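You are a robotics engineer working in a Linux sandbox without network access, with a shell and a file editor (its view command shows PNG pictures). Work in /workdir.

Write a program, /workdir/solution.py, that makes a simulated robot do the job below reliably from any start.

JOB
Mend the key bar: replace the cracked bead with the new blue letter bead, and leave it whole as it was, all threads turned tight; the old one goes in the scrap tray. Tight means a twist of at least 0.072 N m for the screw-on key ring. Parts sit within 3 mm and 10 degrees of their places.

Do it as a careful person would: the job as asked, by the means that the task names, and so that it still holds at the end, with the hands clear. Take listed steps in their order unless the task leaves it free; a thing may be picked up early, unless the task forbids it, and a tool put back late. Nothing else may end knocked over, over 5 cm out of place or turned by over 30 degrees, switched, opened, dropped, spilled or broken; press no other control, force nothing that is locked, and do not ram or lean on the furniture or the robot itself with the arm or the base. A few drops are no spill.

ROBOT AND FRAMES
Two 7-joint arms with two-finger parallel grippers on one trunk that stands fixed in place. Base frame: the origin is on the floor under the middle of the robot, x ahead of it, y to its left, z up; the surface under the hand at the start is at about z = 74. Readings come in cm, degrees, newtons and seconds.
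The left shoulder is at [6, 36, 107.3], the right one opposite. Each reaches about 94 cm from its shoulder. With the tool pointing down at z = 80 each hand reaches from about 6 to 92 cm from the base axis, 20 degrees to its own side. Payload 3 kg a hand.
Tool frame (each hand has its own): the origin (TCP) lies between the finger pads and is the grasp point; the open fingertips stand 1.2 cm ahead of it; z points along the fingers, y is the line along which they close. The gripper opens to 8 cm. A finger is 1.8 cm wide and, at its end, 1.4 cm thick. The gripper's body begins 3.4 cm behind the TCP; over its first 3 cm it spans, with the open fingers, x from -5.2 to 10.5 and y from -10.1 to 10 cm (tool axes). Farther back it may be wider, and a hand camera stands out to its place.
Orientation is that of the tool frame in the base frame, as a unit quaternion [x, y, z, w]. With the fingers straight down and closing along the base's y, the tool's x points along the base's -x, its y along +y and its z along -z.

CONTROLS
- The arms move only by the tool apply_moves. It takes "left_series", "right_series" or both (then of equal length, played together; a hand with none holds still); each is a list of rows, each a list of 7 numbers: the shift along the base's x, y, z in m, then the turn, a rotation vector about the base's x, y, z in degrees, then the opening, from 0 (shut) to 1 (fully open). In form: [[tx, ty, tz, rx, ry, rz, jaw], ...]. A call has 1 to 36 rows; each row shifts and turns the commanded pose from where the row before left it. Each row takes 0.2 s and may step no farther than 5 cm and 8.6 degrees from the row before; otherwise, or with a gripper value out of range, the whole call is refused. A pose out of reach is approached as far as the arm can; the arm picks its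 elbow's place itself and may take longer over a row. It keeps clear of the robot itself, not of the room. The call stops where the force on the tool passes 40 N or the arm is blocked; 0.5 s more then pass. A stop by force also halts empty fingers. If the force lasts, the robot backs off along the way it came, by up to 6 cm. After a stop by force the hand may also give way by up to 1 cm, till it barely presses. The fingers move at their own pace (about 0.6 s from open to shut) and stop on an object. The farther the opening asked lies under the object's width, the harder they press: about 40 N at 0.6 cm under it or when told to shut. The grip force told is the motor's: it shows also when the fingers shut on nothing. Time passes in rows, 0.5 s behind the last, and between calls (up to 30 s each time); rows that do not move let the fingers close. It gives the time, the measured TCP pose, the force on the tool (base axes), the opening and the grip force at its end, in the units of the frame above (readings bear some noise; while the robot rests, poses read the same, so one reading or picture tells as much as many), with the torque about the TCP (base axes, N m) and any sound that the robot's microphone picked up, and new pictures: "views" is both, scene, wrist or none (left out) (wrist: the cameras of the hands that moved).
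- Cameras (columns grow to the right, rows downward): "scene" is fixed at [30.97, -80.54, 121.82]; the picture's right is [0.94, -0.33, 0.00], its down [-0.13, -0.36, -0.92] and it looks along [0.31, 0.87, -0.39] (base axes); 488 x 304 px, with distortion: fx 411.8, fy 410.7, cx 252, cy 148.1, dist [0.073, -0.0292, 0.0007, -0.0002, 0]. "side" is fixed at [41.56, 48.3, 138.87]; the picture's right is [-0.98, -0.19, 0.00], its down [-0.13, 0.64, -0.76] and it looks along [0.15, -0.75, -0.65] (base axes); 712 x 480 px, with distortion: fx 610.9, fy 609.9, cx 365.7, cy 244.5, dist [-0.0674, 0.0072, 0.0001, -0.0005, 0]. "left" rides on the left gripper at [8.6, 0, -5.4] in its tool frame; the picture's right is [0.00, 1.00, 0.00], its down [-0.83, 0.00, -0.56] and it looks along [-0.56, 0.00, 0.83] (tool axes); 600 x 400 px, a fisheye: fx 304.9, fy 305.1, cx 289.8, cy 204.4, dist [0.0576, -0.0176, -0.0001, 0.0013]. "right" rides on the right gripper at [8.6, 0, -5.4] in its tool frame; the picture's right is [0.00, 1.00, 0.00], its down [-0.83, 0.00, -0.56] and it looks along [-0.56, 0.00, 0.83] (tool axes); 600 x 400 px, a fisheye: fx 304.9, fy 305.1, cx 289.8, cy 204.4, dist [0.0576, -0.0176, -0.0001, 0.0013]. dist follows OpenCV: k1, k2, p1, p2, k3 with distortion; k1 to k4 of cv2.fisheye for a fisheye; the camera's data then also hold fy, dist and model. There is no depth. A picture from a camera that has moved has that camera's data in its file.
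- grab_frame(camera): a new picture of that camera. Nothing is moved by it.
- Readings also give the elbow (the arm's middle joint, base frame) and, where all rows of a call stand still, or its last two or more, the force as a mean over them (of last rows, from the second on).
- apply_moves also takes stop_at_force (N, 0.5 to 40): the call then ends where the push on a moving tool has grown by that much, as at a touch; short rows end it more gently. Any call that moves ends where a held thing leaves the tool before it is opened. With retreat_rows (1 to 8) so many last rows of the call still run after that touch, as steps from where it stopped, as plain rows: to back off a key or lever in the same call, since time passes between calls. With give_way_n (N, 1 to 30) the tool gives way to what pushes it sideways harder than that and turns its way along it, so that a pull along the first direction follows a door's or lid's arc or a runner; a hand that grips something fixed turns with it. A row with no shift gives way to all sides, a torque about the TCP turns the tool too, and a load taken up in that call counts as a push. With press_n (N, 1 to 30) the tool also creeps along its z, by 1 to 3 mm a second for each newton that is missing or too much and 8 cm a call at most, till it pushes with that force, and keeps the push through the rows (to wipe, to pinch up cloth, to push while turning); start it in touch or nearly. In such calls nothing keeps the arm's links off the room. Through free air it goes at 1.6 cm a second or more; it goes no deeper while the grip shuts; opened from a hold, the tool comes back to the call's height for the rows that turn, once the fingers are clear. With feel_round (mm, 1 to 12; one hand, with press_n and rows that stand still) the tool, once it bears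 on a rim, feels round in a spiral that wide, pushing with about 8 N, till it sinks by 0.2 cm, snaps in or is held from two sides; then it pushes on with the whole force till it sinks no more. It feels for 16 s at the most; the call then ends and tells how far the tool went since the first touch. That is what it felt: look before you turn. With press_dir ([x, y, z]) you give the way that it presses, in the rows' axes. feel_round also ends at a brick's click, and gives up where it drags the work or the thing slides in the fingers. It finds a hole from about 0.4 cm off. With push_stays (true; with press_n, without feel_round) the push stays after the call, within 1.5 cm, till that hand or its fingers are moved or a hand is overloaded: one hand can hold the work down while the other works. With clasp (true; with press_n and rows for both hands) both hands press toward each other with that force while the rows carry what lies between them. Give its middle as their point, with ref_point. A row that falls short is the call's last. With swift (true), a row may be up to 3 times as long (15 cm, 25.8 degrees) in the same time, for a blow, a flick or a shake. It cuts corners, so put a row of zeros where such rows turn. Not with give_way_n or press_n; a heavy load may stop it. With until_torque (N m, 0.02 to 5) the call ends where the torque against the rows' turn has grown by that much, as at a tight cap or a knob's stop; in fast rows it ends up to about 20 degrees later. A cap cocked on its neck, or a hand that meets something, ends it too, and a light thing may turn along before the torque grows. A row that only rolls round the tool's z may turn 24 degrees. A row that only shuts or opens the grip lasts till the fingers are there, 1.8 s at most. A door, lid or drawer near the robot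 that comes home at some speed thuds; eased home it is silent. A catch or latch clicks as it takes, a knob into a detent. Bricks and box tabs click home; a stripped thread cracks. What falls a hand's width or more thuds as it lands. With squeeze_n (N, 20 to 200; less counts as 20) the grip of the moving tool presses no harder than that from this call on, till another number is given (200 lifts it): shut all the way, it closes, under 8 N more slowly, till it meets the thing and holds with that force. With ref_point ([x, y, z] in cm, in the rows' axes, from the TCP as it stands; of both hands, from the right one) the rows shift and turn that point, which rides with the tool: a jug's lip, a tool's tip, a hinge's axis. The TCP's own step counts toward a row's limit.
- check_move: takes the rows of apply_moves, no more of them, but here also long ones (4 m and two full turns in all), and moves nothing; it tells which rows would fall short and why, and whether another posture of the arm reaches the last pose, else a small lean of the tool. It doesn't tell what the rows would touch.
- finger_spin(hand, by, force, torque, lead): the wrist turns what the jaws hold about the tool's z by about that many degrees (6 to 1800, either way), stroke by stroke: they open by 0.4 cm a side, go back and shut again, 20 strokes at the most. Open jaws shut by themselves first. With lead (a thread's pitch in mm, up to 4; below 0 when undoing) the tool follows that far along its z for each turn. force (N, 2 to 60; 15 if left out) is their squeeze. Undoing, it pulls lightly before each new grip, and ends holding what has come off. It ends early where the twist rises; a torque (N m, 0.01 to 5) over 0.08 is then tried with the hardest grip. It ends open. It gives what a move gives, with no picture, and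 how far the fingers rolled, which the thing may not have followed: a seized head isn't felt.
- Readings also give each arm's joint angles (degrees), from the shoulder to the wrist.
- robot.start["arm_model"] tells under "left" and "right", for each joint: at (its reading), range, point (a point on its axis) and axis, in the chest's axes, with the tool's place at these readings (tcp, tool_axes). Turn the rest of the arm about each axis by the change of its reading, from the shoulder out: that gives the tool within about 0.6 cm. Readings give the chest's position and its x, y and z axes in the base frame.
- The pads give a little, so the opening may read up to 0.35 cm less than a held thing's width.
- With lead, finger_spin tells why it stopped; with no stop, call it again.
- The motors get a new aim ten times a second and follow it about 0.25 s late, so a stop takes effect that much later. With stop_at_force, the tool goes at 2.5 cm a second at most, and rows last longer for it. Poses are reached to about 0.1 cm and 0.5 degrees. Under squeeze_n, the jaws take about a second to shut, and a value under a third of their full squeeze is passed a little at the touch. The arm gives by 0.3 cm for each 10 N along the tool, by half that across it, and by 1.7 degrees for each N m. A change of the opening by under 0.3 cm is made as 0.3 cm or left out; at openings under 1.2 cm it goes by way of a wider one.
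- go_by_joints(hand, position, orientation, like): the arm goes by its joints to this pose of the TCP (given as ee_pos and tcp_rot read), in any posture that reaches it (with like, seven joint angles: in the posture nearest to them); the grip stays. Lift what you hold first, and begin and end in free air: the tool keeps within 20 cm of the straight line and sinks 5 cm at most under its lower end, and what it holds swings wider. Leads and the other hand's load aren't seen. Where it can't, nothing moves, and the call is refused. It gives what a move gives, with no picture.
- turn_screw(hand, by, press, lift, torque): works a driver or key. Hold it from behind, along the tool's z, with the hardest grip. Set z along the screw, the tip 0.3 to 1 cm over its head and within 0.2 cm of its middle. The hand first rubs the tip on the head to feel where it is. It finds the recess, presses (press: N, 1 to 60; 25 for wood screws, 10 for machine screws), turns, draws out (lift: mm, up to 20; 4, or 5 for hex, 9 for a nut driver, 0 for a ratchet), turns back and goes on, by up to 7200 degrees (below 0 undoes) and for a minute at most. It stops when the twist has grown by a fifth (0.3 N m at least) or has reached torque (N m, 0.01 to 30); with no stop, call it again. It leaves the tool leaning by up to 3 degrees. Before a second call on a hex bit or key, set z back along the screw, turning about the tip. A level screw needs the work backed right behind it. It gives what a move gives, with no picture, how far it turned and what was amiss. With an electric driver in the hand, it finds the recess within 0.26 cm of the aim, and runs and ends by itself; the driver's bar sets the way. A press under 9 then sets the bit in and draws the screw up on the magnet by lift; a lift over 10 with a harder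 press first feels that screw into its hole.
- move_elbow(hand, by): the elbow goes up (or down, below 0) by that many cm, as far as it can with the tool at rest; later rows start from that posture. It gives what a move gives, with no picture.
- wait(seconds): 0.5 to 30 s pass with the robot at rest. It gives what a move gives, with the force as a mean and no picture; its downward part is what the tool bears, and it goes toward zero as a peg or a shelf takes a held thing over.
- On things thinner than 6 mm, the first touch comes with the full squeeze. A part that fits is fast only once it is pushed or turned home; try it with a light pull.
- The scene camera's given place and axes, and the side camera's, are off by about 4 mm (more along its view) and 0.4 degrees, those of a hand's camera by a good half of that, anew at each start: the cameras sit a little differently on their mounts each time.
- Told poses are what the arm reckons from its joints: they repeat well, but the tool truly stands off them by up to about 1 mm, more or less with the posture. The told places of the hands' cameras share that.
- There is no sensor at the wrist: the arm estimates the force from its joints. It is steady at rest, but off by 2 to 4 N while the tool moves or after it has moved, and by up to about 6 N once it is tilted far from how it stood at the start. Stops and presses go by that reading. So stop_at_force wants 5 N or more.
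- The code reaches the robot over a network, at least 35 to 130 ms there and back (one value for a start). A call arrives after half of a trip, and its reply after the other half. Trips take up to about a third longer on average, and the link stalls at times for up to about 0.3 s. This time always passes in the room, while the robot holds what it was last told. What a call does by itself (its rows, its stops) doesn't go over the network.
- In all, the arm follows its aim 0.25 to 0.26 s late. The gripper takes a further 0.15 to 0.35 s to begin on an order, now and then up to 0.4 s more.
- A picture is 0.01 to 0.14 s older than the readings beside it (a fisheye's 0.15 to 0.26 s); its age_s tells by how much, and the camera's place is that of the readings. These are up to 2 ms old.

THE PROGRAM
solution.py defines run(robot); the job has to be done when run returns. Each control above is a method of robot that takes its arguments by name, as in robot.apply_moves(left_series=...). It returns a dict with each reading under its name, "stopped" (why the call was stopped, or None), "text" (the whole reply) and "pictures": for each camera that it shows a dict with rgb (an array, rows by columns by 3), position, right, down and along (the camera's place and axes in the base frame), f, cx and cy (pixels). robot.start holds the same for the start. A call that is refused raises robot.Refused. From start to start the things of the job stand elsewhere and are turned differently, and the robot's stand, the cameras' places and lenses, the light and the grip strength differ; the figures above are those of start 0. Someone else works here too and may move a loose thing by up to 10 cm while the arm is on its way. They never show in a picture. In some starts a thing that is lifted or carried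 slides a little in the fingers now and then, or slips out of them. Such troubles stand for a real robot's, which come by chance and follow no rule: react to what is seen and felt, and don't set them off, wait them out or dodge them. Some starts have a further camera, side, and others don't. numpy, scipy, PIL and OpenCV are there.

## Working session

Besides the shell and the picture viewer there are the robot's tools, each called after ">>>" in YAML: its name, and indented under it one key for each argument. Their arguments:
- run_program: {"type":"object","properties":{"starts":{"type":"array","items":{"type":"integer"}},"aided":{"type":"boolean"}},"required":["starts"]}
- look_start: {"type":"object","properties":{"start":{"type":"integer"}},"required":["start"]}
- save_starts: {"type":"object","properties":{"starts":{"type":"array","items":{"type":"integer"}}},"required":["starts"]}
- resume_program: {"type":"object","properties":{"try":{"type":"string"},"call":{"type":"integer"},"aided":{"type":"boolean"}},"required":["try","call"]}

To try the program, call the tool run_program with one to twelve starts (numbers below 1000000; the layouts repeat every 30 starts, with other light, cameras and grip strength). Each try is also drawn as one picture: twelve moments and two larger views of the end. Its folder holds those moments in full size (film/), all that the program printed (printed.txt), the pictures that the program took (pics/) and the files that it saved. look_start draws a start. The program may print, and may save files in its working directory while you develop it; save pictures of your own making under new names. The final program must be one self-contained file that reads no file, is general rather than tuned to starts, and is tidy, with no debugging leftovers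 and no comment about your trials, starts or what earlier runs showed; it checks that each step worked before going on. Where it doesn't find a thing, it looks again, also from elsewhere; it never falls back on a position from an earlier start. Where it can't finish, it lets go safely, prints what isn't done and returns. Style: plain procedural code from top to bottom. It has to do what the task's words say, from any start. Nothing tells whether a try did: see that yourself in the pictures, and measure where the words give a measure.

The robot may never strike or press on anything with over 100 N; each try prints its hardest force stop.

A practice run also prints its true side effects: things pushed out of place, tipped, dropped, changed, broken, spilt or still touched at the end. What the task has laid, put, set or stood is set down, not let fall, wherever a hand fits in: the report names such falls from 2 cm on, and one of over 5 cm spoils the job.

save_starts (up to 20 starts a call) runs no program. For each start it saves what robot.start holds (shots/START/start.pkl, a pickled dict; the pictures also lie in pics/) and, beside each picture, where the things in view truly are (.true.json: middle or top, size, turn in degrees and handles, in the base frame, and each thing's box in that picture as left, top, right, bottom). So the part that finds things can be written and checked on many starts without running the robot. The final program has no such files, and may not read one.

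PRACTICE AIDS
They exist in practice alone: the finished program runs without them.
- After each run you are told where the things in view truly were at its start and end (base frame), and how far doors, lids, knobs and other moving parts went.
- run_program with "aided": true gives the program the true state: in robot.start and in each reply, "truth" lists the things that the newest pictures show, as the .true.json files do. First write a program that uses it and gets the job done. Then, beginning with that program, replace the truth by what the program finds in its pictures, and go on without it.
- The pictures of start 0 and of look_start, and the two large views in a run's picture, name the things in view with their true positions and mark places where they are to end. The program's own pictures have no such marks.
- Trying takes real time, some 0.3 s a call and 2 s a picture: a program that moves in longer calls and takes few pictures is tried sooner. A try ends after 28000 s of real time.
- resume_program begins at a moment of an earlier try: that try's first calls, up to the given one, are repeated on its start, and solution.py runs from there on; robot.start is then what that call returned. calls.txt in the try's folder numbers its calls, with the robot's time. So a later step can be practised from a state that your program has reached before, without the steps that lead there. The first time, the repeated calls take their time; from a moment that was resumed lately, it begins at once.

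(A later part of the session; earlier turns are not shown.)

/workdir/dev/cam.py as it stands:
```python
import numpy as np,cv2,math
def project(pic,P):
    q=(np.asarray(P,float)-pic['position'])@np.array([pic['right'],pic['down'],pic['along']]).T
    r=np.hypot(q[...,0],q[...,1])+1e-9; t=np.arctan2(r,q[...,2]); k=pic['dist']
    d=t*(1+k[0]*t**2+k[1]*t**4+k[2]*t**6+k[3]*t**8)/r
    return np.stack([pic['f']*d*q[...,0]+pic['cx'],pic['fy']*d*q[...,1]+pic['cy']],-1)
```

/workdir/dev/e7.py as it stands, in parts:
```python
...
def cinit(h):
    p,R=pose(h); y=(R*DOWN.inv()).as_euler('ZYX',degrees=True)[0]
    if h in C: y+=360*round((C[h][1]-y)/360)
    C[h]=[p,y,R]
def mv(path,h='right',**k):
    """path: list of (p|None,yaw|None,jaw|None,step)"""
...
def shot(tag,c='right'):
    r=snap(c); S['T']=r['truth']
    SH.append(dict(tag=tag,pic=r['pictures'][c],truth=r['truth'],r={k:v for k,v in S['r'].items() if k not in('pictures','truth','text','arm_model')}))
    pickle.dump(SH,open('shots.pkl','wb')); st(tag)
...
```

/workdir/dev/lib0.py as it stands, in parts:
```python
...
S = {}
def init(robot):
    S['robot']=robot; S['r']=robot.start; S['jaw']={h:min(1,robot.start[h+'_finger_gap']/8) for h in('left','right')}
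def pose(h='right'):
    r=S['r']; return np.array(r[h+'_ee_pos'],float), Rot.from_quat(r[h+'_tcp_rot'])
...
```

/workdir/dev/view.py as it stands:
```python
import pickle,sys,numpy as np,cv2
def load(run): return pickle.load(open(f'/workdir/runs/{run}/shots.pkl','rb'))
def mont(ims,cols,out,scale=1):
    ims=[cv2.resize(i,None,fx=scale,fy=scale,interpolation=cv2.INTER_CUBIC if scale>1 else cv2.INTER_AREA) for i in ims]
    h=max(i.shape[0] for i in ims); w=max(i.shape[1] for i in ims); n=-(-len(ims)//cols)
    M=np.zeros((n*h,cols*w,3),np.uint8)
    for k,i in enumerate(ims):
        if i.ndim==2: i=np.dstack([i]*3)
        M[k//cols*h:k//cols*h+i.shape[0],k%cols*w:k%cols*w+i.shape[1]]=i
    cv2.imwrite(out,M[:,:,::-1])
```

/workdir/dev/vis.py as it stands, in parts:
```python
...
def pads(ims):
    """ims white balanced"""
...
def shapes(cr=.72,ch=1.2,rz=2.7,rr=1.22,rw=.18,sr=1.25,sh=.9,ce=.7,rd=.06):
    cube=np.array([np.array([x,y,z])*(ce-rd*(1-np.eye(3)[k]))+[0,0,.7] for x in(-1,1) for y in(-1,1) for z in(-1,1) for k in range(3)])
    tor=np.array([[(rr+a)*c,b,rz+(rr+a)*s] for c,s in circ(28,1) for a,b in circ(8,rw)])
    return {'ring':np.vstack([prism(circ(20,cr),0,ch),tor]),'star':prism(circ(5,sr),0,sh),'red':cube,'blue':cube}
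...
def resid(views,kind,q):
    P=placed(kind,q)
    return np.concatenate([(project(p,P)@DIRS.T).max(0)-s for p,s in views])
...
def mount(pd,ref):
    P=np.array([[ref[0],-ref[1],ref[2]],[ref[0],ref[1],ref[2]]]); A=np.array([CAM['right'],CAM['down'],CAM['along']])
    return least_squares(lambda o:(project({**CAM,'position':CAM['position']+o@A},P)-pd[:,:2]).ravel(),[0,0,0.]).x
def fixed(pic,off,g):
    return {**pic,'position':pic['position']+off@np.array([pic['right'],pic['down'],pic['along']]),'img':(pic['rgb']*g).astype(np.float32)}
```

View /workdir/v/a.png

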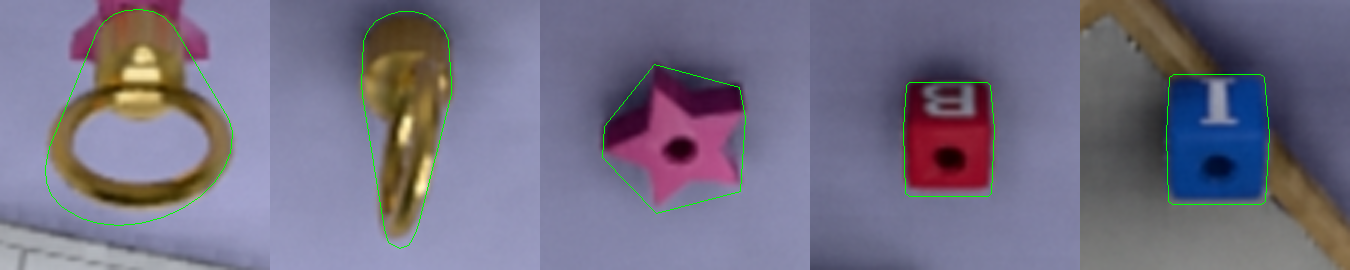

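```bash
cd /workdir && cat > dev/t3.py <<'E'
import sys; sys.path.insert(0,'dev')
from view import *; from vis import *; import vis
from scipy.sparse import lil_matrix
np.set_printoptions(precision=3,suppress=True,linewidth=200)
D=pickle.load(open('dev/t1.pkl','rb'))
def cal(V,off): return [({**p,'position':p['position']+off@np.array([p['right'],p['down'],p['along']])},o) for p,o in V]
L=[]
for s,(pd,items) in D.items():
    off=mount(pd,[.3,4.35,.3])
    for kind,tags,q,V in items:
        V=[v for v in V if fit(cal([v],off),kind,q)[1]<5]
        if V: L.append((s,kind,q,V,tags))
names='cr ch rz rr rw sr sh ce rd'.split()
g0=np.array([.3,4.35,.3,.72,1.2,2.6,1.2,.17,1.2,.9,.68,.1,0,0])
def f(x,split=False):
    vis.SHAPE.update(shapes(*x[3:12])); offs={s:mount(D[s][0],x[:3]) for s in D}; R=[]
    for i,(s,kind,q,V,_) in enumerate(L):
        e=x[14+3*i:17+3*i]; r=q+[e[0],e[1],0,e[2]]
        R.append(np.concatenate([resid(cal(V,offs[s]),kind,r)-x[12]*(kind=='ring')-x[13]*(kind!='ring'),e[:2]/.06*1.5]))
    return R if split else np.concatenate(R)
x0=np.concatenate([g0,np.zeros(3*len(L))]); R=f(x0,1); J=lil_matrix((sum(map(len,R)),len(x0))); k=0
for i,r in enumerate(R): J[k:k+len(r),:14]=1; J[k:k+len(r),14+3*i:17+3*i]=1; k+=len(r)
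s=least_squares(f,x0,jac_sparsity=J,loss='soft_l1',f_scale=.7,x_scale='jac',max_nfev=40)
x=s.x; print(x[:3],dict(zip(names,x[3:12].round(3))),x[12:14])
R=f(x,1)
for i,(s,kind,q,V,tags) in enumerate(L): print(s,kind,len(V),x[14+3*i:17+3*i].round(2),'%.2f'%np.sqrt(np.mean(R[i]**2)),end=' | ' if kind!='blue' else '\n')
print([mount(D[s][0],x[:3]).round(2) for s in D])
E
time python3 dev/t3.py
```

```text
[0.333 4.382 0.155] {'cr': np.float64(0.76), 'ch': np.float64(1.267), 'rz': np.float64(2.584), 'rr': np.float64(1.183), 'rw': np.float64(0.215), 'sr': np.float64(1.349), 'sh': np.float64(0.645), 'ce': np.float64(0.751), 'rd': np.float64(0.153)} [1.512 1.911]
2 ring 3 [0.14 0.03 5.09] 1.10 | 2 ring 2 [ 0.1   0.   -0.03] 0.79 | 2 star 1 [-0.01 -0.02 -0.86] 0.51 | 2 red 1 [ 0.03 -0.01  1.29] 0.33 | 2 blue 2 [ 0.05 -0.07  0.95] 0.69
32 ring 3 [0.02 0.06 3.48] 1.51 | 32 ring 2 [-0.05  0.02  0.2 ] 1.49 | 32 star 1 [-0.11 -0.03 -1.59] 0.72 | 32 red 1 [-0.06 -0.07  0.72] 0.76 | 32 blue 2 [-0.02 -0.04  1.36] 0.50
5 ring 3 [-0.06  0.15  0.59] 0.79 | 5 ring 2 [-0.1   0.08  0.44] 1.50 | 5 star 1 [-0.23  0.1   0.14] 1.33 | 5 red 1 [-0.07 -0.06  0.08] 0.56 | 5 blue 2 [-0.01  0.03 -0.96] 0.90
35 ring 3 [ 0.01  0.04 -0.57] 1.08 | 35 ring 2 [-0.02 -0.03  1.03] 0.74 | 35 star 1 [-0.06 -0.02 -0.68] 0.43 | 35 red 1 [-0.   -0.03  0.84] 0.47 | 35 blue 2 [-0.03 -0.02  1.29] 0.50
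7 ring 3 [-0.04  0.11 -1.01] 1.06 | 7 ring 1 [-0.02 -0.04  1.36] 0.61 | 7 star 1 [-0.15  0.08 -1.71] 1.03 | 7 red 1 [ 0.   -0.05 -0.95] 0.65 | 7 blue 2 [-0.11 -0.02  0.9 ] 0.76
37 ring 3 [ 0.03  0.1  -0.68] 0.73 | 37 ring 1 [ 0.09 -0.05  0.3 ] 0.55 | 37 star 1 [-0.07  0.13 -1.35] 0.90 | 37 red 1 [ 0.04 -0.13  0.01] 0.78 | 37 blue 2 [-0.02 -0.05  0.43] 0.85
19 ring 3 [0.04 0.21 0.74] 0.90 | 19 ring 2 [-0.04  0.11 -0.74] 1.11 | 19 star 1 [-0.13  0.17 -1.61] 1.18 | 19 red 1 [0.05 0.   1.18] 0.41 | 19 blue 2 [ 0.09 -0.01  1.48] 0.68
25 ring 3 [0.08 0.   4.34] 1.46 | 25 ring 2 [ 0.01 -0.08  1.29] 0.69 | 25 star 1 [-0.06 -0.09 -0.59] 0.64 | 25 red 1 [ 0.03 -0.16 -0.84] 0.84 | 25 blue 2 [-0.    0.    1.23] 1.20
26 ring 3 [0.13 0.23 7.61] 1.69 | 26 ring 2 [ 0.02  0.14 -0.24] 1.15 | 26 star 1 [-0.07  0.11  1.28] 0.74 | 26 red 1 [0.06 0.11 0.99] 0.67 | 26 blue 2 [0.14 0.15 1.27] 1.42
15 ring 3 [0.16 0.14 2.86] 1.26 | 15 ring 2 [ 0.06  0.06 -0.15] 0.81 | 15 star 1 [ 0.03  0.05 -1.18] 0.57 | 15 red 1 [ 0.18 -0.06 -0.56] 0.96 | 15 blue 2 [ 0.07  0.16 -0.22] 1.27
[array([-0.14, -0.11,  0.54]), array([-0.07, -0.17,  0.08]), array([0.02, 0.01, 0.14]), array([-0.16,  0.07, -0.63]), array([-0.01, -0.16, -0.24]), array([ 0.01, -0.19, -0.04]), array([ 0.1 , -0.27,  0.12]), array([-0.07, -0.03,  0.08]), array([-0.22,  0.13, -0.05]), array([-0.27,  0.03,  0.4 ])]
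real	0m8.955s
user	0m9.070s
sys	0m0.072s
```

```bash
cd /workdir && cat >> dev/vis.py <<'E'
def sample(pic,P):
    uv=project(pic,P).astype(np.float32)
    return cv2.remap(cv2.GaussianBlur(pic['img'],(0,0),.6),uv[...,0],uv[...,1],cv2.INTER_LINEAR)
def side_offset(pic,xy,z0,z1,half=1.3):
    side=pic['right']*[1,1,0]; side=side/np.linalg.norm(side)
    t=np.arange(-half,half+.001,.02); z=np.linspace(z0,z1,30)
    P=np.array([xy[0],xy[1],0])+t[None,:,None]*side+z[:,None,None]*[0,0,1.]
    q=cv2.cvtColor(np.maximum(sample(pic,P),1e-3),cv2.COLOR_RGB2HSV)
    m=(abs((q[...,0]-245+180)%360-180)>75)&(q[...,1]>.36)
    rows=[(t[r].min()+t[r].max())/2 for r in m if r.sum()>6 and not(r[0] or r[-1])]
    return side[:2],np.median(rows) if len(rows)>5 else np.nan,len(rows),np.std(rows)
E
cat > dev/t4.py <<'E'
import sys; sys.path.insert(0,'dev')
from view import *; from vis import *; import vis
np.set_printoptions(precision=2,suppress=True,linewidth=200)
for s in (2,32,5,35,7,37,19,25,26,15):
    SH=load(f'009_start{s}'); d={}
    for q in SH: d.setdefault(q['tag'],q)
    g=1/np.median(d['survey']['pic']['rgb'][20:280,200:400].reshape(-1,3),0)
    off=mount(pads([d[t]['pic']['rgb']*g for t in('survey','open')]),[.333,4.382,.155])
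    B=np.array([t for t in d['survey']['truth'] if t['name']=='cracked bead'][0]['centre'])[:2]
    def m(tag,z0,z1):
        if tag not in d: return '  -  '
        n,o,k,sd=side_offset(fixed(d[tag]['pic'],off,g),B,z0,z1); return f'{o*np.sign(n[np.argmax(abs(n))]):5.2f}'
    print(f'{s:2d} y:',m('survey',78.5,82.5),m('open',78.5,83),m('bar0',78,82.3),m('bar0',85.6,86.8),m('undone',79,83),' x:',m('bar90',78,82.3),m('bar90',85.6,86.8),m('capgrip',79,83),'rod',*[m(t,84.5,86.3) for t in('lifted letter bead','rod cracked bead','lifted cracked bead','aim letter bead','left letter bead')],m('rod letter bead',85.6,86.4),m('left star bead',78,82),m('end',78,82))
E
python3 dev/t4.py
```

```text
 2 y: -0.04 -0.11 -0.10 -0.11 -0.05  x:  0.10  0.04  0.03 rod  0.05  0.01  0.03  0.05 -0.00  0.02  0.09  0.05
32 y: -0.15  0.01  0.06  0.06 -0.00  x: -0.01 -0.03 -0.03 rod -0.03 -0.06 -0.00 -0.03 -0.05 -0.04 -0.03  0.07
 5 y:  0.02  0.04  0.05  0.05  0.15  x: -0.07 -0.03 -0.09 rod -0.07 -0.05 -0.07 -0.06 -0.05 -0.06 -0.07 -0.15
35 y:  0.02 -0.03  0.01 -0.02 -0.10  x: -0.02 -0.02 -0.00 rod -0.01 -0.03 -0.03 -0.02  0.01 -0.04 -0.04 -0.12
 7 y:  0.02 -0.02  0.02  0.04  0.04  x: -0.06 -0.10 -0.01 rod -0.06 -0.09 -0.04 -0.04 -0.04 -0.07 -0.03 -0.00
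37 y: -0.09 -0.05 -0.02  0.02  0.10  x:  0.07  0.05  0.05 rod  0.06  0.05  0.06  0.06  0.06  0.04  0.06  0.09
19 y:  0.16  0.09  0.11  0.13  0.17  x:  0.03  0.08  0.01 rod  0.03 -0.05  0.01 -0.01  0.03 -0.02  0.02  0.16
25 y: -0.21 -0.14 -0.08 -0.05 -0.02  x:  0.07  0.01 -0.01 rod -0.02 -0.00 -0.00 -0.03 -0.02 -0.03 -0.00 -0.17
26 y:  0.24  0.10  0.12  0.09  0.10  x:  0.02  0.15  0.02 rod  0.10  0.01  0.03  0.01  0.06  0.02 -0.01 -0.02
15 y:  0.03 -0.02  0.12  0.07 -0.00  x:  0.11  0.08  0.07 rod  0.09  0.09  0.09  0.07  0.07  0.08  0.09   nan
numpy/_core/_methods.py:222: RuntimeWarning: Degrees of freedom <= 0 for slice
  ret = _var(a, axis=axis, dtype=dtype, out=out, ddof=ddof,
numpy/_core/_methods.py:180: RuntimeWarning: invalid value encountered in divide
  arrmean = um.true_divide(arrmean, div, out=arrmean,
numpy/_core/_methods.py:214: RuntimeWarning: invalid value encountered in scalar divide
  ret = ret.dtype.type(ret / rcount)
```

```bash
cd /workdir && python3 - <<'E'
import json,glob,numpy as np,math
for s in range(30):
    T={}
    for f in glob.glob(f'shots/{s}/pics/*.true.json'):
        J=json.load(open(f)); J=J if isinstance(J,list) else J.get('things',J)
        for t in J:
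            if 'centre' in t or 'top' in t: T[(t['name'],tuple(t.get('centre',t.get('top'))))]=t
    T=list(T.values())
    if s==0: print({t['name'] for t in T}); print([t for t in T if t['name']=='leaflet'][0])
    B=np.array([t for t in T if t['name']=='cracked bead'][0]['centre'])[:2]
    N=[t for t in T if t['name']=='letter bead' and t['centre'][2]<77][0]; n=np.array(N['centre'][:2])
    tr=[t for t in T if t['name']=='scrap tray' and 'top' in t][0]
    lf=min([t for t in T if t['name']=='leaflet'],key=lambda t:np.linalg.norm(np.array(t.get('centre',t.get('top'))[:2])-B))
    sp=min(np.linalg.norm(np.array(t['centre'][:2])-n) for t in T if t['name']=='spare bead')
    print(s,'B',B,'N',n,N['yaw'],N['tilt'],'rR%.0f rL%.0f'%(np.linalg.norm(n-[6,-36]),np.linalg.norm(n-[6,36])),'sp%.1f'%sp,'tray',tr['top'][:2],tr.get('yaw'),'r%.0f'%np.linalg.norm(np.array(tr['top'][:2])-[6,-36]),'card',(np.array(lf.get('centre',lf.get('top'))[:2])-B).round(0),lf.get('yaw'))
E
```

```text
{'spare bead', 'flower bead', 'star bead', 'scrap tray', 'felt bead board', 'capsule cup', 'letter bead', 'screw-on key ring', 'cracked bead', 'bead bar'}Traceback (most recent call last):
  File "<stdin>", line 9, in <module>
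IndexError: list index out of range
```

```bash
cd /workdir && python3 - <<'E'
import json,glob,numpy as np,math,pickle
for s in range(30):
    T={}
    for f in glob.glob(f'shots/{s}/pics/*.true.json'):
        J=json.load(open(f)); J=J if isinstance(J,list) else J.get('things',J)
        for t in J:
            if 'centre' in t or 'top' in t: T[(t['name'],tuple(t.get('centre',t.get('top'))))]=t
    T=list(T.values())
    B=np.array([t for t in T if t['name']=='cracked bead'][0]['centre'])[:2]
    N=[t for t in T if t['name']=='letter bead' and t['centre'][2]<77][0]; n=np.array(N['centre'][:2])
    tr=[t for t in T if t['name']=='scrap tray' and 'top' in t][0]
    sp=min(np.linalg.norm(np.array(t['centre'][:2])-n) for t in T if t['name']=='spare bead')
    print(s,'B',B,'N',(n-B).round(1),N['yaw'],N['tilt'],'r%.0f'%np.linalg.norm(n-[6,-36]),'sp%.1f'%sp,'tray',(np.array(tr['top'][:2])-B).round(),'r%.0f'%np.linalg.norm(np.array(tr['top'][:2])-[6,-36]))
for s in (19,26,7):
    SH=pickle.load(open(f'runs/009_start{s}/shots.pkl','rb')); print([{k:v for k,v in t.items() if k not in('box','camera')} for t in SH[0]['truth'] if t['name']=='leaflet'])
E
```

```text
0 B [ 58.5 -16.5] N [-6.8  7.3] 65.0 0 r53 sp20.8 tray [-2. 20.] r64
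1 B [ 68.5 -21.5] N [-7.7 -5.8] 106.0 0 r55 sp8.7 tray [-2. 20.] r70
2 B [68.5 -6.5] N [-14.3  -4.9] -141.0 0 r54 sp14.0 tray [-2. 20.] r78
3 B [78.5 -6.5] N [ 9.4 -1.1] -20.0 0 r87 sp24.6 tray [-3.  9.] r79
4 B [78.5 -1.5] N [  2.8 -17.9] 5.0 0 r77 sp10.3 tray [-2. 20.] r89
5 B [ 68.5 -16.5] N [-18.6 -15.1] 93.0 0 r44 sp7.1 tray [-2. 20.] r72
6 B [78.5 -6.5] N [12.3 -9.3] -104.0 0 r87 sp15.8 tray [7. 5.] r87
7 B [ 68.5 -21.5] N [-10.4   4. ] 67.0 0 r55 sp18.6 tray [-2. 20.] r70
8 B [ 58.5 -11.5] N [-6.2 -6.7] 78.0 0 r50 sp6.9 tray [-2. 20.] r67
9 B [78.5 -1.5] N [-6.8 -3. ] 157.0 0 r73 sp10.8 tray [-8.  6.] r76
10 B [63.5 -6.5] N [-5.  -5.7] -167.0 0 r58 sp7.7 tray [-2. 20.] r74
11 B [73.5 -6.5] N [13.6  5.7] -139.0 0 r88 sp25.1 tray [-2. 20.] r82
12 B [ 63.5 -16.5] N [ 8.1 -1.2] 71.0 0 r68 sp16.3 tray [-2. 20.] r68
13 B [73.5 -1.5] N [-8.9 -6.7] 110.0 0 r65 sp8.7 tray [-2. 20.] r85
14 B [73.5 -1.5] N [9.8 5. ] -137.0 0 r87 sp22.2 tray [-2. 20.] r85
15 B [ 63.5 -16.5] N [ -3.8 -14.4] -159.0 0 r54 sp3.6 tray [-2. 20.] r68
16 B [68.5 -6.5] N [5.2 2.5] 67.0 90 r75 sp17.6 tray [-2. 20.] r78
17 B [ 58.5 -11.5] N [-0.4 -7.1] 171.0 90 r55 sp6.5 tray [-2. 20.] r67
18 B [73.5 -1.5] N [-10.   -1.6] -93.0 0 r66 sp13.5 tray [-2. 20.] r85
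19 B [63.5 -6.5] N [-13.1 -27.5] 150.0 0 r44 sp3.8 tray [-2. 20.] r74
20 B [ 73.5 -11.5] N [-7. -2.] -115.0 0 r65 sp11.8 tray [-2. 20.] r79
21 B [63.5 -6.5] N [7.4 8. ] 103.0 0 r75 sp23.5 tray [-2. 20.] r74
22 B [63.5 -6.5] N [-7.8  3.1] -120.0 0 r59 sp16.9 tray [-2. 20.] r74
23 B [ 63.5 -21.5] N [-5.7  6.8] 159.0 0 r56 sp20.1 tray [ 9. -1.] r67
24 B [63.5 -6.5] N [ 10.8 -18.6] 96.0 0 r69 sp8.7 tray [8. 3.] r73
25 B [ 73.5 -11.5] N [ -1.1 -22.7] -14.0 0 r66 sp5.9 tray [-2. 20.] r79
26 B [ 63.5 -16.5] N [-10.5 -17.3] -11.0 0 r47 sp4.8 tray [-2. 20.] r68
27 B [ 73.5 -16.5] N [ 5.4 -3.5] -76.0 0 r75 sp12.8 tray [-2. 20.] r76
28 B [ 58.5 -16.5] N [-5.  -5.2] 59.0 0 r50 sp8.1 tray [9. 0.] r64
29 B [73.5 -6.5] N [-12.7  -0.3] 125.0 0 r62 sp16.1 tray [-2. 20.] r82
[{'name': 'leaflet', 'centre': [92.7, -0.3, 87.3], 'size': [42.0, 19.3, 26.5], 'yaw': -103.0, 'tilt': 0, 'foot_top_z': [74.0, 100.5]}]
[{'name': 'leaflet', 'centre': [87.1, -24.6, 87.3], 'size': [42.0, 19.3, 26.5], 'yaw': -78.0, 'tilt': 0, 'foot_top_z': [74.0, 100.5]}]
[{'name': 'leaflet', 'centre': [96.6, -18.3, 87.3], 'size': [42.0, 19.3, 26.5], 'yaw': -93.0, 'tilt': 0, 'foot_top_z': [74.0, 100.5]}]
```

```bash
cd /workdir && grep -h "commanded pose" runs/009_start*/log.txt | sed 's/[0-9.]\+/N/g' | cut -c1-330 | sort | uniq -c | sort -rn | head -6; grep -h -A1 'rolled' runs/009_start{32,5}/log.txt | cut -c1-200 | head -24
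python3 - <<'E'
src=open('/workdir/dev/e7.py').read().split('def run(robot):')[0]
open('/workdir/dev/lib1.py','w').write(src)
open('/workdir/dev/e8.py','w').write('''
def run(robot):
    init(robot); cinit('left'); cinit('right'); S['T']=T=robot.start['truth']
    B=np.array([t for t in T if t['name']=='cracked bead'][0]['centre'])[:2]
    N=np.array([t for t in T if t['name']=='letter bead' and t['centre'][2]<77][0]['centre'][:2])
    mv([([42,36,112],None,None,4)],'left')
    for q in ((50,-26),(50,0),(66,0),(66,-26)):
        mv([(V(q,110),0,1,4)]); shot('survey')
    q=N.copy(); q[0]=min(q[0],B[0]+5); d=q-[6,-36]; q=[6,-36]+d*min(1,78/np.linalg.norm(d))
    mv([(V(q,100),0,.45,4),(V(q,92),0,.45,4)]); shot('hover0')
    mv([(None,90,None,4)]); shot('hover90')
    if abs(B[0]-58.5)<.1 and abs(B[1]+16.5)<.1:
        for a in ([.00014,0,0,0,0,0],[.00016,0,0,0,0,0],[-.000254,0,0,0,0,0],[0,0,0,0,0,.14],[0,0,0,0,0,.16],[0,0,0,0,0,.044]):
            p0,R0=pose(); rows([a+[.45]]*36); p,R=pose(); print(a,p-p0,(R*R0.inv()).as_rotvec(degrees=True))
''')
E
cat dev/lib0.py dev/lib1.py dev/e8.py > solution.py
```

```text
     28   STOP stopped in row N (right hand): the force on the tool changed by as much as was asked; the commanded pose now lies on the row's line, as far along as the tool got []
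      5   STOP stopped in row N (right hand): the force on the tool changed by as much as was asked; the commanded pose now lies on the row's line, as far along as the tool got ['stops so far: N, the hardest at N N']
      3   STOP stopped in row N (right hand): the force on the tool passed its limit at N N (the readings are from after the stop); the commanded pose is now the measured one ['stops so far: N, the hardest at N N']
      1   STOP stopped in row N (right hand): the held thing left the tool; the commanded pose is now the measured one ['stops so far: N, the hardest at N N']
None ['fingers rolled: 180.0', 'strokes: 2']
spin: t261.3 [68.61 -6.51 87.78] F[0.6, -0.5, 0.0] g2.39/0.1
--
None ['fingers rolled: 180.0', 'strokes: 2']
spin: t272.8 [68.43 -6.52 87.62] F[0.9, 0.0, 1.0] g2.38/0.0
--
None ['fingers rolled: 180.0', 'strokes: 2']
spin: t284.6 [68.39 -6.54 87.57] F[1.6, -1.6, -0.7] g2.26/0.1
--
None ['fingers rolled: 180.0', 'strokes: 2']
spin: t296.4 [68.44 -6.48 87.54] F[1.0, -1.6, 0.6] g2.26/0.0
--
the twist at the wrist rose to the torque asked for ['fingers rolled: 93.0', 'strokes: 3']
spin: t318.2 [68.62 -6.49 87.48] F[1.4, -0.9, 1.4] g2.26/0.0
--
None ['fingers rolled: 180.0', 'strokes: 2']
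spin: t260.5 [ 68.54 -16.47  87.87] F[-0.5, -0.1, 0.9] g3.78/0.0
--
None ['fingers rolled: 180.0', 'strokes: 2']
spin: t271.7 [ 68.58 -16.68  87.61] F[-1.7, -0.2, 0.8] g2.44/0.1
--
the twist at the wrist rose to the torque asked for ['fingers rolled: 141.0', 'strokes: 3']
spin: t291.2 [ 68.5  -16.47  87.53] F[-0.8, -0.4, 0.6] g2.37/0.1
```

>>> run_program:
  starts: [60,63,66,71,74,76,77,64,69,84]
  aided: true

```text
start 60: the program ran to its end; ended at 63 s after 19 calls; force stops 0; side effects: none; picture: runs/010_start60/film.png
truly, at the start (base frame, cm): bead bar middle [58.5, -16.5, 81.0], turned -90.0 degrees; flower bead middle [58.5, -16.5, 77.6], turned -90.0 degrees; letter bead middle [58.5, -16.5, 78.8], turned -90.0 degrees; letter bead middle [58.5, -16.5, 80.2], turned -90.0 degrees; letter bead middle [58.5, -16.5, 81.6], turned -90.0 degrees; letter bead middle [51.7, -9.2, 74.7], turned 65.0 degrees; letter bead middle [58.5, -16.5, 84.4], turned -90.0 degrees; star bead middle [58.6, -16.5, 85.5], turned -90.0 degrees; screw-on key ring middle [58.5, -16.6, 88.0], turned -90.0 degrees; cracked bead middle [58.5, -16.5, 83.0], turned -90.0 degrees; scrap tray top [56.5, 3.5, 74.4], turned -90.0 degrees; scrap tray middle [56.5, 3.5, 75.1], turned -90.0 degrees; spare bead middle [55.5, -38.8, 75.6], turned -86.0 degrees; felt bead board middle [55.5, -36.5, 74.5], turned -90.0 degrees; capsule cup middle [45.5, -54.0, 75.3], turned -90.0 degrees; capsule cup middle [55.0, -54.0, 75.3], turned -90.0 degrees
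truly, at the end (base frame, cm): bead bar middle [58.5, -16.5, 81.0], turned -90.0 degrees; flower bead middle [58.5, -16.5, 77.6], turned -90.0 degrees; letter bead middle [58.5, -16.5, 78.8], turned -90.0 degrees; letter bead middle [58.5, -16.5, 80.2], turned -90.0 degrees; letter bead middle [58.5, -16.5, 81.6], turned -90.0 degrees; letter bead middle [51.7, -9.2, 74.7], turned 65.0 degrees; letter bead middle [58.5, -16.5, 84.4], turned -90.0 degrees; star bead middle [58.6, -16.5, 85.5], turned -90.0 degrees; screw-on key ring middle [58.5, -16.6, 88.0], turned -90.0 degrees; cracked bead middle [58.5, -16.5, 83.0], turned -90.0 degrees; scrap tray top [56.5, 3.5, 74.4], turned -90.0 degrees; scrap tray middle [56.5, 3.5, 75.1], turned -90.0 degrees; spare bead middle [55.5, -29.6, 75.6], turned -89.0 degrees; felt bead board middle [55.5, -36.5, 74.5], turned -90.0 degrees; leaflet middle [83.2, -17.0, 87.3], turned -95.0 degrees; spare bead middle [55.5, -38.8, 75.6], turned -86.0 degrees
[0.00014, 0, 0, 0, 0, 0] [ 0.37 -0.01  0.02] [ 0.    -0.162 -0.405]
[0.00016, 0, 0, 0, 0, 0] [ 0.73 -0.01 -0.01] [0. 0. 0.]
[-0.000254, 0, 0, 0, 0, 0] [-1.03 -0.01  0.02] [0. 0. 0.]
[0, 0, 0, 0, 0, 0.14] [-0.05  0.   -0.04] [-0.     0.162  5.025]
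[0, 0, 0, 0, 0, 0.16] [-0.02 -0.02 -0.02] [0.008 0.001 5.444]
[0, 0, 0, 0, 0, 0.044] [0. 0. 0.] [0.002 0.    1.54 ]

start 63: the program ran to its end; ended at 12 s after 13 calls; force stops 0; side effects: none; picture: runs/010_start63/film.png
truly, at the start (base frame, cm): flower bead middle [78.5, -6.5, 77.6], turned -90.0 degrees; letter bead middle [78.5, -6.5, 78.8], turned -90.0 degrees; letter bead middle [78.5, -6.5, 80.2], turned -90.0 degrees; letter bead middle [78.5, -6.5, 81.6], turned -90.0 degrees; letter bead middle [87.9, -7.5, 74.7], turned -20.0 degrees; letter bead middle [78.5, -6.5, 84.4], turned -90.0 degrees; star bead middle [78.6, -6.5, 85.5], turned -90.0 degrees; screw-on key ring middle [78.5, -6.6, 88.0], turned -90.0 degrees; cracked bead middle [78.5, -6.5, 83.0], turned -90.0 degrees; scrap tray top [75.2, 2.6, 74.4], turned 38.0 degrees; scrap tray middle [75.2, 2.6, 75.1], turned 38.0 degrees; capsule cup middle [65.5, -44.0, 75.3], turned -90.0 degrees; spare bead middle [75.5, -28.8, 75.6], turned -86.0 degrees
truly, at the end (base frame, cm): flower bead middle [78.5, -6.5, 77.6], turned -90.0 degrees; letter bead middle [78.5, -6.5, 78.8], turned -90.0 degrees; letter bead middle [78.5, -6.5, 80.2], turned -90.0 degrees; letter bead middle [78.5, -6.5, 81.6], turned -90.0 degrees; letter bead middle [87.9, -7.5, 74.7], turned -20.0 degrees; letter bead middle [78.5, -6.5, 84.4], turned -90.0 degrees; star bead middle [78.6, -6.5, 85.5], turned -90.0 degrees; screw-on key ring middle [78.5, -6.6, 88.0], turned -90.0 degrees; cracked bead middle [78.5, -6.5, 83.0], turned -90.0 degrees; scrap tray top [75.2, 2.6, 74.4], turned 38.0 degrees; spare bead middle [75.5, -19.6, 75.6], turned -89.0 degrees; scrap tray middle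 [75.2, 2.6, 75.1], turned 38.0 degrees; felt bead board middle [75.5, -26.5, 74.5], turned -90.0 degrees; spare bead middle [75.5, -28.8, 75.6], turned -86.0 degrees; leaflet middle [103.1, -18.7, 87.3], turned -94.0 degrees; capsule cup middle [75.0, -44.0, 75.3], turned -90.0 degrees

start 66: the program ran to its end; ended at 13 s after 13 calls; force stops 0; side effects: none; picture: runs/010_start66/film.png
truly, at the start (base frame, cm): bead bar middle [78.5, -6.5, 81.0], turned -90.0 degrees; flower bead middle [78.5, -6.5, 77.6], turned -90.0 degrees; letter bead middle [78.5, -6.5, 78.8], turned -90.0 degrees; letter bead middle [78.5, -6.5, 80.2], turned -90.0 degrees; letter bead middle [78.5, -6.5, 81.6], turned -90.0 degrees; letter bead middle [90.8, -15.8, 74.7], turned -104.0 degrees; letter bead middle [78.5, -6.5, 84.4], turned -90.0 degrees; star bead middle [78.6, -6.5, 85.5], turned -90.0 degrees; screw-on key ring middle [78.5, -6.6, 88.0], turned -90.0 degrees; cracked bead middle [78.5, -6.5, 83.0], turned -90.0 degrees; scrap tray top [85.3, -1.1, 74.4], turned 98.0 degrees; capsule cup middle [65.5, -44.0, 75.3], turned -90.0 degrees; spare bead middle [75.5, -28.8, 75.6], turned -86.0 degrees; felt bead board middle [75.5, -26.5, 74.5], turned -90.0 degrees; spare bead middle [75.5, -19.6, 75.6], turned -89.0 degrees; capsule cup middle [64.5, -52.5, 75.3], turned -90.0 degrees
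truly, at the end (base frame, cm): bead bar middle [78.5, -6.5, 81.0], turned -90.0 degrees; flower bead middle [78.5, -6.5, 77.6], turned -90.0 degrees; letter bead middle [78.5, -6.5, 78.8], turned -90.0 degrees; letter bead middle [78.5, -6.5, 80.2], turned -90.0 degrees; letter bead middle [78.5, -6.5, 81.6], turned -90.0 degrees; letter bead middle [90.8, -15.8, 74.7], turned -104.0 degrees; letter bead middle [78.5, -6.5, 84.4], turned -90.0 degrees; star bead middle [78.6, -6.5, 85.5], turned -90.0 degrees; screw-on key ring middle [78.5, -6.6, 88.0], turned -90.0 degrees; cracked bead middle [78.5, -6.5, 83.0], turned -90.0 degrees; scrap tray top [85.3, -1.1, 74.4], turned 98.0 degrees; spare bead middle [75.5, -19.6, 75.6], turned -89.0 degrees; felt bead board middle [75.5, -26.5, 74.5], turned -90.0 degrees; spare bead middle [75.5, -28.8, 75.6], turned -86.0 degrees; scrap tray middle [85.3, -1.1, 75.1], turned 98.0 degrees; leaflet middle [104.1, -15.6, 87.3], turned -87.0 degrees

start 71: the program ran to its end; ended at 14 s after 13 calls; force stops 0; side effects: none; picture: runs/010_start71/film.png
truly, at the start (base frame, cm): bead bar middle [73.5, -6.5, 81.0], turned -90.0 degrees; flower bead middle [73.5, -6.5, 77.6], turned -90.0 degrees; letter bead middle [73.5, -6.5, 78.8], turned -90.0 degrees; letter bead middle [73.5, -6.5, 80.2], turned -90.0 degrees; letter bead middle [73.5, -6.5, 81.6], turned -90.0 degrees; letter bead middle [87.1, -0.7, 74.7], turned -139.0 degrees; letter bead middle [73.5, -6.5, 84.4], turned -90.0 degrees; star bead middle [73.6, -6.5, 85.5], turned -90.0 degrees; screw-on key ring middle [73.5, -6.6, 88.0], turned -90.0 degrees; cracked bead middle [73.5, -6.5, 83.0], turned -90.0 degrees;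 scrap tray top [71.5, 13.5, 74.4], turned -90.0 degrees; spare bead middle [70.5, -19.6, 75.6], turned -89.0 degrees; spare bead middle [70.5, -28.8, 75.6], turned -86.0 degrees; felt bead board middle [70.5, -26.5, 74.5], turned -90.0 degrees; scrap tray middle [71.5, 13.5, 75.1], turned -90.0 degrees; capsule cup middle [60.5, -44.0, 75.3], turned -90.0 degrees
truly, at the end (base frame, cm): bead bar middle [73.5, -6.5, 81.0], turned -90.0 degrees; flower bead middle [73.5, -6.5, 77.6], turned -90.0 degrees; letter bead middle [73.5, -6.5, 78.8], turned -90.0 degrees; letter bead middle [73.5, -6.5, 80.2], turned -90.0 degrees; letter bead middle [73.5, -6.5, 81.6], turned -90.0 degrees; letter bead middle [87.1, -0.7, 74.7], turned -139.0 degrees; letter bead middle [73.5, -6.5, 84.4], turned -90.0 degrees; star bead middle [73.6, -6.5, 85.5], turned -90.0 degrees; screw-on key ring middle [73.5, -6.6, 88.0], turned -90.0 degrees; cracked bead middle [73.5, -6.5, 83.0], turned -90.0 degrees; scrap tray top [71.5, 13.5, 74.4], turned -90.0 degrees; scrap tray middle [71.5, 13.5, 75.1], turned -90.0 degrees; spare bead middle [70.5, -19.6, 75.6], turned -89.0 degrees; leaflet middle [102.5, -16.0, 87.3], turned -91.0 degrees; felt bead board middle [70.5, -26.5, 74.5], turned -90.0 degrees; spare bead middle [70.5, -28.8, 75.6], turned -86.0 degrees

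start 74: the program ran to its end; ended at 17 s after 13 calls; force stops 0; side effects: none; picture: runs/010_start74/film.png
truly, at the start (base frame, cm): bead bar middle [73.5, -1.5, 81.0], turned -90.0 degrees; flower bead middle [73.5, -1.5, 77.6], turned -90.0 degrees; letter bead middle [73.5, -1.5, 78.8], turned -90.0 degrees; letter bead middle [73.5, -1.5, 80.2], turned -90.0 degrees; letter bead middle [73.5, -1.5, 81.6], turned -90.0 degrees; letter bead middle [83.3, 3.5, 74.7], turned -137.0 degrees; letter bead middle [73.5, -1.5, 84.4], turned -90.0 degrees; star bead middle [73.6, -1.5, 85.5], turned -90.0 degrees; screw-on key ring middle [73.5, -1.6, 88.0], turned -90.0 degrees; cracked bead middle [73.5, -1.5, 83.0], turned -90.0 degrees; scrap tray top [71.5, 18.5, 74.4], turned -90.0 degrees; spare bead middle [70.5, -23.8, 75.6], turned -86.0 degrees; felt bead board middle [70.5, -21.5, 74.5], turned -90.0 degrees; spare bead middle [70.5, -14.6, 75.6], turned -89.0 degrees; capsule cup middle [60.5, -39.0, 75.3], turned -90.0 degrees; capsule cup middle [70.0, -39.0, 75.3], turned -90.0 degrees
truly, at the end (base frame, cm): bead bar middle [73.5, -1.5, 81.0], turned -90.0 degrees; flower bead middle [73.5, -1.5, 77.6], turned -90.0 degrees; letter bead middle [73.5, -1.5, 78.8], turned -90.0 degrees; letter bead middle [73.5, -1.5, 80.2], turned -90.0 degrees; letter bead middle [73.5, -1.5, 81.6], turned -90.0 degrees; letter bead middle [83.3, 3.5, 74.7], turned -137.0 degrees; letter bead middle [73.5, -1.5, 84.4], turned -90.0 degrees; star bead middle [73.6, -1.5, 85.5], turned -90.0 degrees; screw-on key ring middle [73.5, -1.6, 88.0], turned -90.0 degrees; cracked bead middle [73.5, -1.5, 83.0], turned -90.0 degrees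; scrap tray top [71.5, 18.5, 74.4], turned -90.0 degrees; spare bead middle [70.5, -14.6, 75.6], turned -89.0 degrees; scrap tray middle [71.5, 18.5, 75.1], turned -90.0 degrees; leaflet middle [100.2, -5.2, 87.3], turned -83.0 degrees; felt bead board middle [70.5, -21.5, 74.5], turned -90.0 degrees; spare bead middle [70.5, -23.8, 75.6], turned -86.0 degrees

start 76: the program ran to its end; ended at 13 s after 13 calls; force stops 0; side effects: none; picture: runs/010_start76/film.png
truly, at the start (base frame, cm): bead bar middle [68.5, -6.5, 81.0], turned -90.0 degrees; flower bead middle [68.5, -6.5, 77.6], turned -90.0 degrees; letter bead middle [68.5, -6.5, 78.8], turned -90.0 degrees; letter bead middle [68.5, -6.5, 80.2], turned -90.0 degrees; letter bead middle [68.5, -6.5, 81.6], turned -90.0 degrees; letter bead middle [73.7, -3.9, 74.7], turned 67.0 degrees; letter bead middle [68.5, -6.5, 84.4], turned -90.0 degrees; star bead middle [68.6, -6.5, 85.5], turned -90.0 degrees; screw-on key ring middle [68.5, -6.6, 88.0], turned -90.0 degrees; cracked bead middle [68.5, -6.5, 83.0], turned -90.0 degrees; scrap tray top [66.5, 13.5, 74.4], turned -90.0 degrees; spare bead middle [65.5, -28.8, 75.6], turned -86.0 degrees; spare bead middle [65.5, -19.6, 75.6], turned -89.0 degrees; felt bead board middle [65.5, -26.5, 74.5], turned -90.0 degrees; capsule cup middle [55.5, -44.0, 75.3], turned -90.0 degrees; scrap tray middle [66.5, 13.5, 75.1], turned -90.0 degrees
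truly, at the end (base frame, cm): bead bar middle [68.5, -6.5, 81.0], turned -90.0 degrees; flower bead middle [68.5, -6.5, 77.6], turned -90.0 degrees; letter bead middle [68.5, -6.5, 78.8], turned -90.0 degrees; letter bead middle [68.5, -6.5, 80.2], turned -90.0 degrees; letter bead middle [68.5, -6.5, 81.6], turned -90.0 degrees; letter bead middle [73.7, -3.9, 74.7], turned 67.0 degrees; letter bead middle [68.5, -6.5, 84.4], turned -90.0 degrees; star bead middle [68.6, -6.5, 85.5], turned -90.0 degrees; screw-on key ring middle [68.5, -6.6, 88.0], turned -90.0 degrees; cracked bead middle [68.5, -6.5, 83.0], turned -90.0 degrees; scrap tray top [66.5, 13.5, 74.4], turned -90.0 degrees; spare bead middle [65.5, -19.6, 75.6], turned -89.0 degrees; leaflet middle [96.6, -3.4, 87.3], turned -75.0 degrees; scrap tray middle [66.5, 13.5, 75.1], turned -90.0 degrees; felt bead board middle [65.5, -26.5, 74.5], turned -90.0 degrees; spare bead middle [65.5, -28.8, 75.6], turned -86.0 degrees

start 77: the program ran to its end; ended at 16 s after 13 calls; force stops 0; side effects: none; picture: runs/010_start77/film.png
truly, at the start (base frame, cm): bead bar middle [58.5, -11.5, 81.0], turned -90.0 degrees; flower bead middle [58.5, -11.5, 77.6], turned -90.0 degrees; letter bead middle [58.5, -11.5, 78.8], turned -90.0 degrees; letter bead middle [58.5, -11.5, 80.2], turned -90.0 degrees; letter bead middle [58.5, -11.5, 81.6], turned -90.0 degrees; letter bead middle [58.1, -18.6, 74.7], turned 171.0 degrees; letter bead middle [58.5, -11.5, 84.4], turned -90.0 degrees; star bead middle [58.6, -11.5, 85.5], turned -90.0 degrees; screw-on key ring middle [58.5, -11.6, 88.0], turned -90.0 degrees; cracked bead middle [58.5, -11.5, 83.0], turned -90.0 degrees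; scrap tray top [56.5, 8.5, 74.4], turned -90.0 degrees; suede tassel middle [99.9, 30.0, 104.5], turned -86.0 degrees; scrap tray middle [56.5, 8.5, 75.1], turned -90.0 degrees; spare bead middle [55.5, -24.6, 75.6], turned -89.0 degrees; spare bead middle [55.5, -33.8, 75.6], turned -86.0 degrees; felt bead board middle [55.5, -31.5, 74.5], turned -90.0 degrees
truly, at the end (base frame, cm): bead bar middle [58.5, -11.5, 81.0], turned -90.0 degrees; flower bead middle [58.5, -11.5, 77.6], turned -90.0 degrees; letter bead middle [58.5, -11.5, 78.8], turned -90.0 degrees; letter bead middle [58.5, -11.5, 80.2], turned -90.0 degrees; letter bead middle [58.5, -11.5, 81.6], turned -90.0 degrees; letter bead middle [58.1, -18.6, 74.7], turned 171.0 degrees; letter bead middle [58.5, -11.5, 84.4], turned -90.0 degrees; star bead middle [58.6, -11.5, 85.5], turned -90.0 degrees; screw-on key ring middle [58.5, -11.6, 88.0], turned -90.0 degrees; cracked bead middle [58.5, -11.5, 83.0], turned -90.0 degrees; scrap tray top [56.5, 8.5, 74.4], turned -90.0 degrees; spare bead middle [55.5, -24.6, 75.6], turned -89.0 degrees; felt bead board middle [55.5, -31.5, 74.5], turned -90.0 degrees; spare bead middle [55.5, -33.8, 75.6], turned -86.0 degrees; leaflet middle [85.8, -5.4, 87.3], turned -106.0 degrees; scrap tray middle [56.5, 8.5, 75.1], turned -90.0 degrees

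start 64: the program ran to its end; ended at 13 s after 13 calls; force stops 0; side effects: none; picture: runs/010_start64/film.png
truly, at the start (base frame, cm): flower bead middle [78.5, -1.5, 77.6], turned -90.0 degrees; letter bead middle [78.5, -1.5, 78.8], turned -90.0 degrees; letter bead middle [78.5, -1.5, 80.2], turned -90.0 degrees; letter bead middle [78.5, -1.5, 81.6], turned -90.0 degrees; letter bead middle [81.3, -19.4, 75.6], turned 5.0 degrees; letter bead middle [78.5, -1.5, 84.4], turned -90.0 degrees; star bead middle [78.6, -1.5, 85.5], turned -90.0 degrees; screw-on key ring middle [78.5, -1.6, 88.0], turned -90.0 degrees; cracked bead middle [78.5, -1.5, 83.0], turned -90.0 degrees; scrap tray top [76.5, 18.5, 74.4], turned -90.0 degrees; spare bead middle [71.3, -21.8, 75.6], turned -112.0 degrees; capsule cup middle [65.5, -39.0, 75.3], turned -90.0 degrees; scrap tray middle [76.5, 18.5, 75.1], turned -90.0 degrees; felt bead board middle [72.3, -19.7, 74.5], turned -116.0 degrees; spare bead middle [75.3, -13.5, 75.6], turned -115.0 degrees; capsule cup middle [64.5, -47.5, 75.3], turned -90.0 degrees
truly, at the end (base frame, cm): bead bar middle [78.5, -1.5, 81.0], turned -90.0 degrees; flower bead middle [78.5, -1.5, 77.6], turned -90.0 degrees; letter bead middle [78.5, -1.5, 78.8], turned -90.0 degrees; letter bead middle [78.5, -1.5, 80.2], turned -90.0 degrees; letter bead middle [78.5, -1.5, 81.6], turned -90.0 degrees; letter bead middle [81.3, -19.4, 75.6], turned 5.0 degrees; letter bead middle [78.5, -1.5, 84.4], turned -90.0 degrees; star bead middle [78.6, -1.5, 85.5], turned -90.0 degrees; screw-on key ring middle [78.5, -1.6, 88.0], turned -90.0 degrees; cracked bead middle [78.5, -1.5, 83.0], turned -90.0 degrees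; scrap tray top [76.5, 18.5, 74.4], turned -90.0 degrees; spare bead middle [75.3, -13.5, 75.6], turned -115.0 degrees; spare bead middle [71.3, -21.8, 75.6], turned -112.0 degrees; felt bead board middle [72.3, -19.7, 74.5], turned -116.0 degrees; capsule cup middle [75.0, -39.0, 75.3], turned -90.0 degrees; capsule cup middle [65.5, -39.0, 75.3], turned -90.0 degrees

start 69: the program ran to its end; ended at 13 s after 13 calls; force stops 0; side effects: none; picture: runs/010_start69/film.png
truly, at the start (base frame, cm): flower bead middle [78.5, -1.5, 77.6], turned -90.0 degrees; letter bead middle [78.5, -1.5, 78.8], turned -90.0 degrees; letter bead middle [78.5, -1.5, 80.2], turned -90.0 degrees; letter bead middle [78.5, -1.5, 81.6], turned -90.0 degrees; letter bead middle [71.7, -4.5, 74.7], turned 157.0 degrees; letter bead middle [78.5, -1.5, 84.4], turned -90.0 degrees; star bead middle [78.6, -1.5, 85.5], turned -90.0 degrees; screw-on key ring middle [78.5, -1.6, 88.0], turned -90.0 degrees; cracked bead middle [78.5, -1.5, 83.0], turned -90.0 degrees; scrap tray top [70.7, 4.7, 74.4], turned 62.0 degrees; scrap tray middle [70.7, 4.7, 75.1], turned 62.0 degrees; capsule cup middle [65.5, -39.0, 75.3], turned -90.0 degrees; capsule cup middle [64.5, -47.5, 75.3], turned -90.0 degrees; spare bead middle [75.5, -23.8, 75.6], turned -86.0 degrees; felt bead board middle [75.5, -21.5, 74.5], turned -90.0 degrees; capsule cup middle [75.0, -39.0, 75.3], turned -90.0 degrees
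truly, at the end (base frame, cm): bead bar middle [78.5, -1.5, 81.0], turned -90.0 degrees; flower bead middle [78.5, -1.5, 77.6], turned -90.0 degrees; letter bead middle [78.5, -1.5, 78.8], turned -90.0 degrees; letter bead middle [78.5, -1.5, 80.2], turned -90.0 degrees; letter bead middle [78.5, -1.5, 81.6], turned -90.0 degrees; letter bead middle [71.7, -4.5, 74.7], turned 157.0 degrees; letter bead middle [78.5, -1.5, 84.4], turned -90.0 degrees; star bead middle [78.6, -1.5, 85.5], turned -90.0 degrees; screw-on key ring middle [78.5, -1.6, 88.0], turned -90.0 degrees; cracked bead middle [78.5, -1.5, 83.0], turned -90.0 degrees; scrap tray top [70.7, 4.7, 74.4], turned 62.0 degrees; spare bead middle [75.5, -14.6, 75.6], turned -89.0 degrees; scrap tray middle [70.7, 4.7, 75.1], turned 62.0 degrees; felt bead board middle [75.5, -21.5, 74.5], turned -90.0 degrees; spare bead middle [75.5, -23.8, 75.6], turned -86.0 degrees; leaflet middle [100.1, 1.0, 87.3], turned -90.0 degrees

start 84: the program ran to its end; ended at 13 s after 13 calls; force stops 0; side effects: none; picture: runs/010_start84/film.png
truly, at the start (base frame, cm): bead bar middle [63.5, -6.5, 81.0], turned -90.0 degrees; flower bead middle [63.5, -6.5, 77.6], turned -90.0 degrees; letter bead middle [63.5, -6.5, 78.8], turned -90.0 degrees; letter bead middle [63.5, -6.5, 80.2], turned -90.0 degrees; letter bead middle [63.5, -6.5, 81.6], turned -90.0 degrees; letter bead middle [74.3, -25.1, 75.6], turned 96.0 degrees; letter bead middle [63.5, -6.5, 84.4], turned -90.0 degrees; star bead middle [63.6, -6.5, 85.5], turned -90.0 degrees; screw-on key ring middle [63.5, -6.6, 88.0], turned -90.0 degrees; cracked bead middle [63.5, -6.5, 83.0], turned -90.0 degrees; scrap tray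 top [71.3, -3.7, 74.4], turned 114.0 degrees; spare bead middle [66.0, -27.6, 75.6], turned -80.0 degrees; capsule cup middle [60.0, -44.0, 75.3], turned -90.0 degrees; capsule cup middle [50.5, -44.0, 75.3], turned -90.0 degrees; felt bead board middle [65.8, -25.3, 74.5], turned -84.0 degrees; spare bead middle [65.0, -18.4, 75.6], turned -83.0 degrees
truly, at the end (base frame, cm): bead bar middle [63.5, -6.5, 81.0], turned -90.0 degrees; flower bead middle [63.5, -6.5, 77.6], turned -90.0 degrees; letter bead middle [63.5, -6.5, 78.8], turned -90.0 degrees; letter bead middle [63.5, -6.5, 80.2], turned -90.0 degrees; letter bead middle [63.5, -6.5, 81.6], turned -90.0 degrees; letter bead middle [74.3, -25.1, 75.6], turned 96.0 degrees; letter bead middle [63.5, -6.5, 84.4], turned -90.0 degrees; star bead middle [63.6, -6.5, 85.5], turned -90.0 degrees; screw-on key ring middle [63.5, -6.6, 88.0], turned -90.0 degrees; cracked bead middle [63.5, -6.5, 83.0], turned -90.0 degrees; scrap tray top [71.3, -3.7, 74.4], turned 114.0 degrees; spare bead middle [66.0, -27.6, 75.6], turned -80.0 degrees; felt bead board middle [65.8, -25.3, 74.5], turned -84.0 degrees; spare bead middle [65.0, -18.4, 75.6], turned -83.0 degrees; capsule cup middle [60.0, -44.0, 75.3], turned -90.0 degrees; scrap tray middle [71.3, -3.7, 75.1], turned 114.0 degrees
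```

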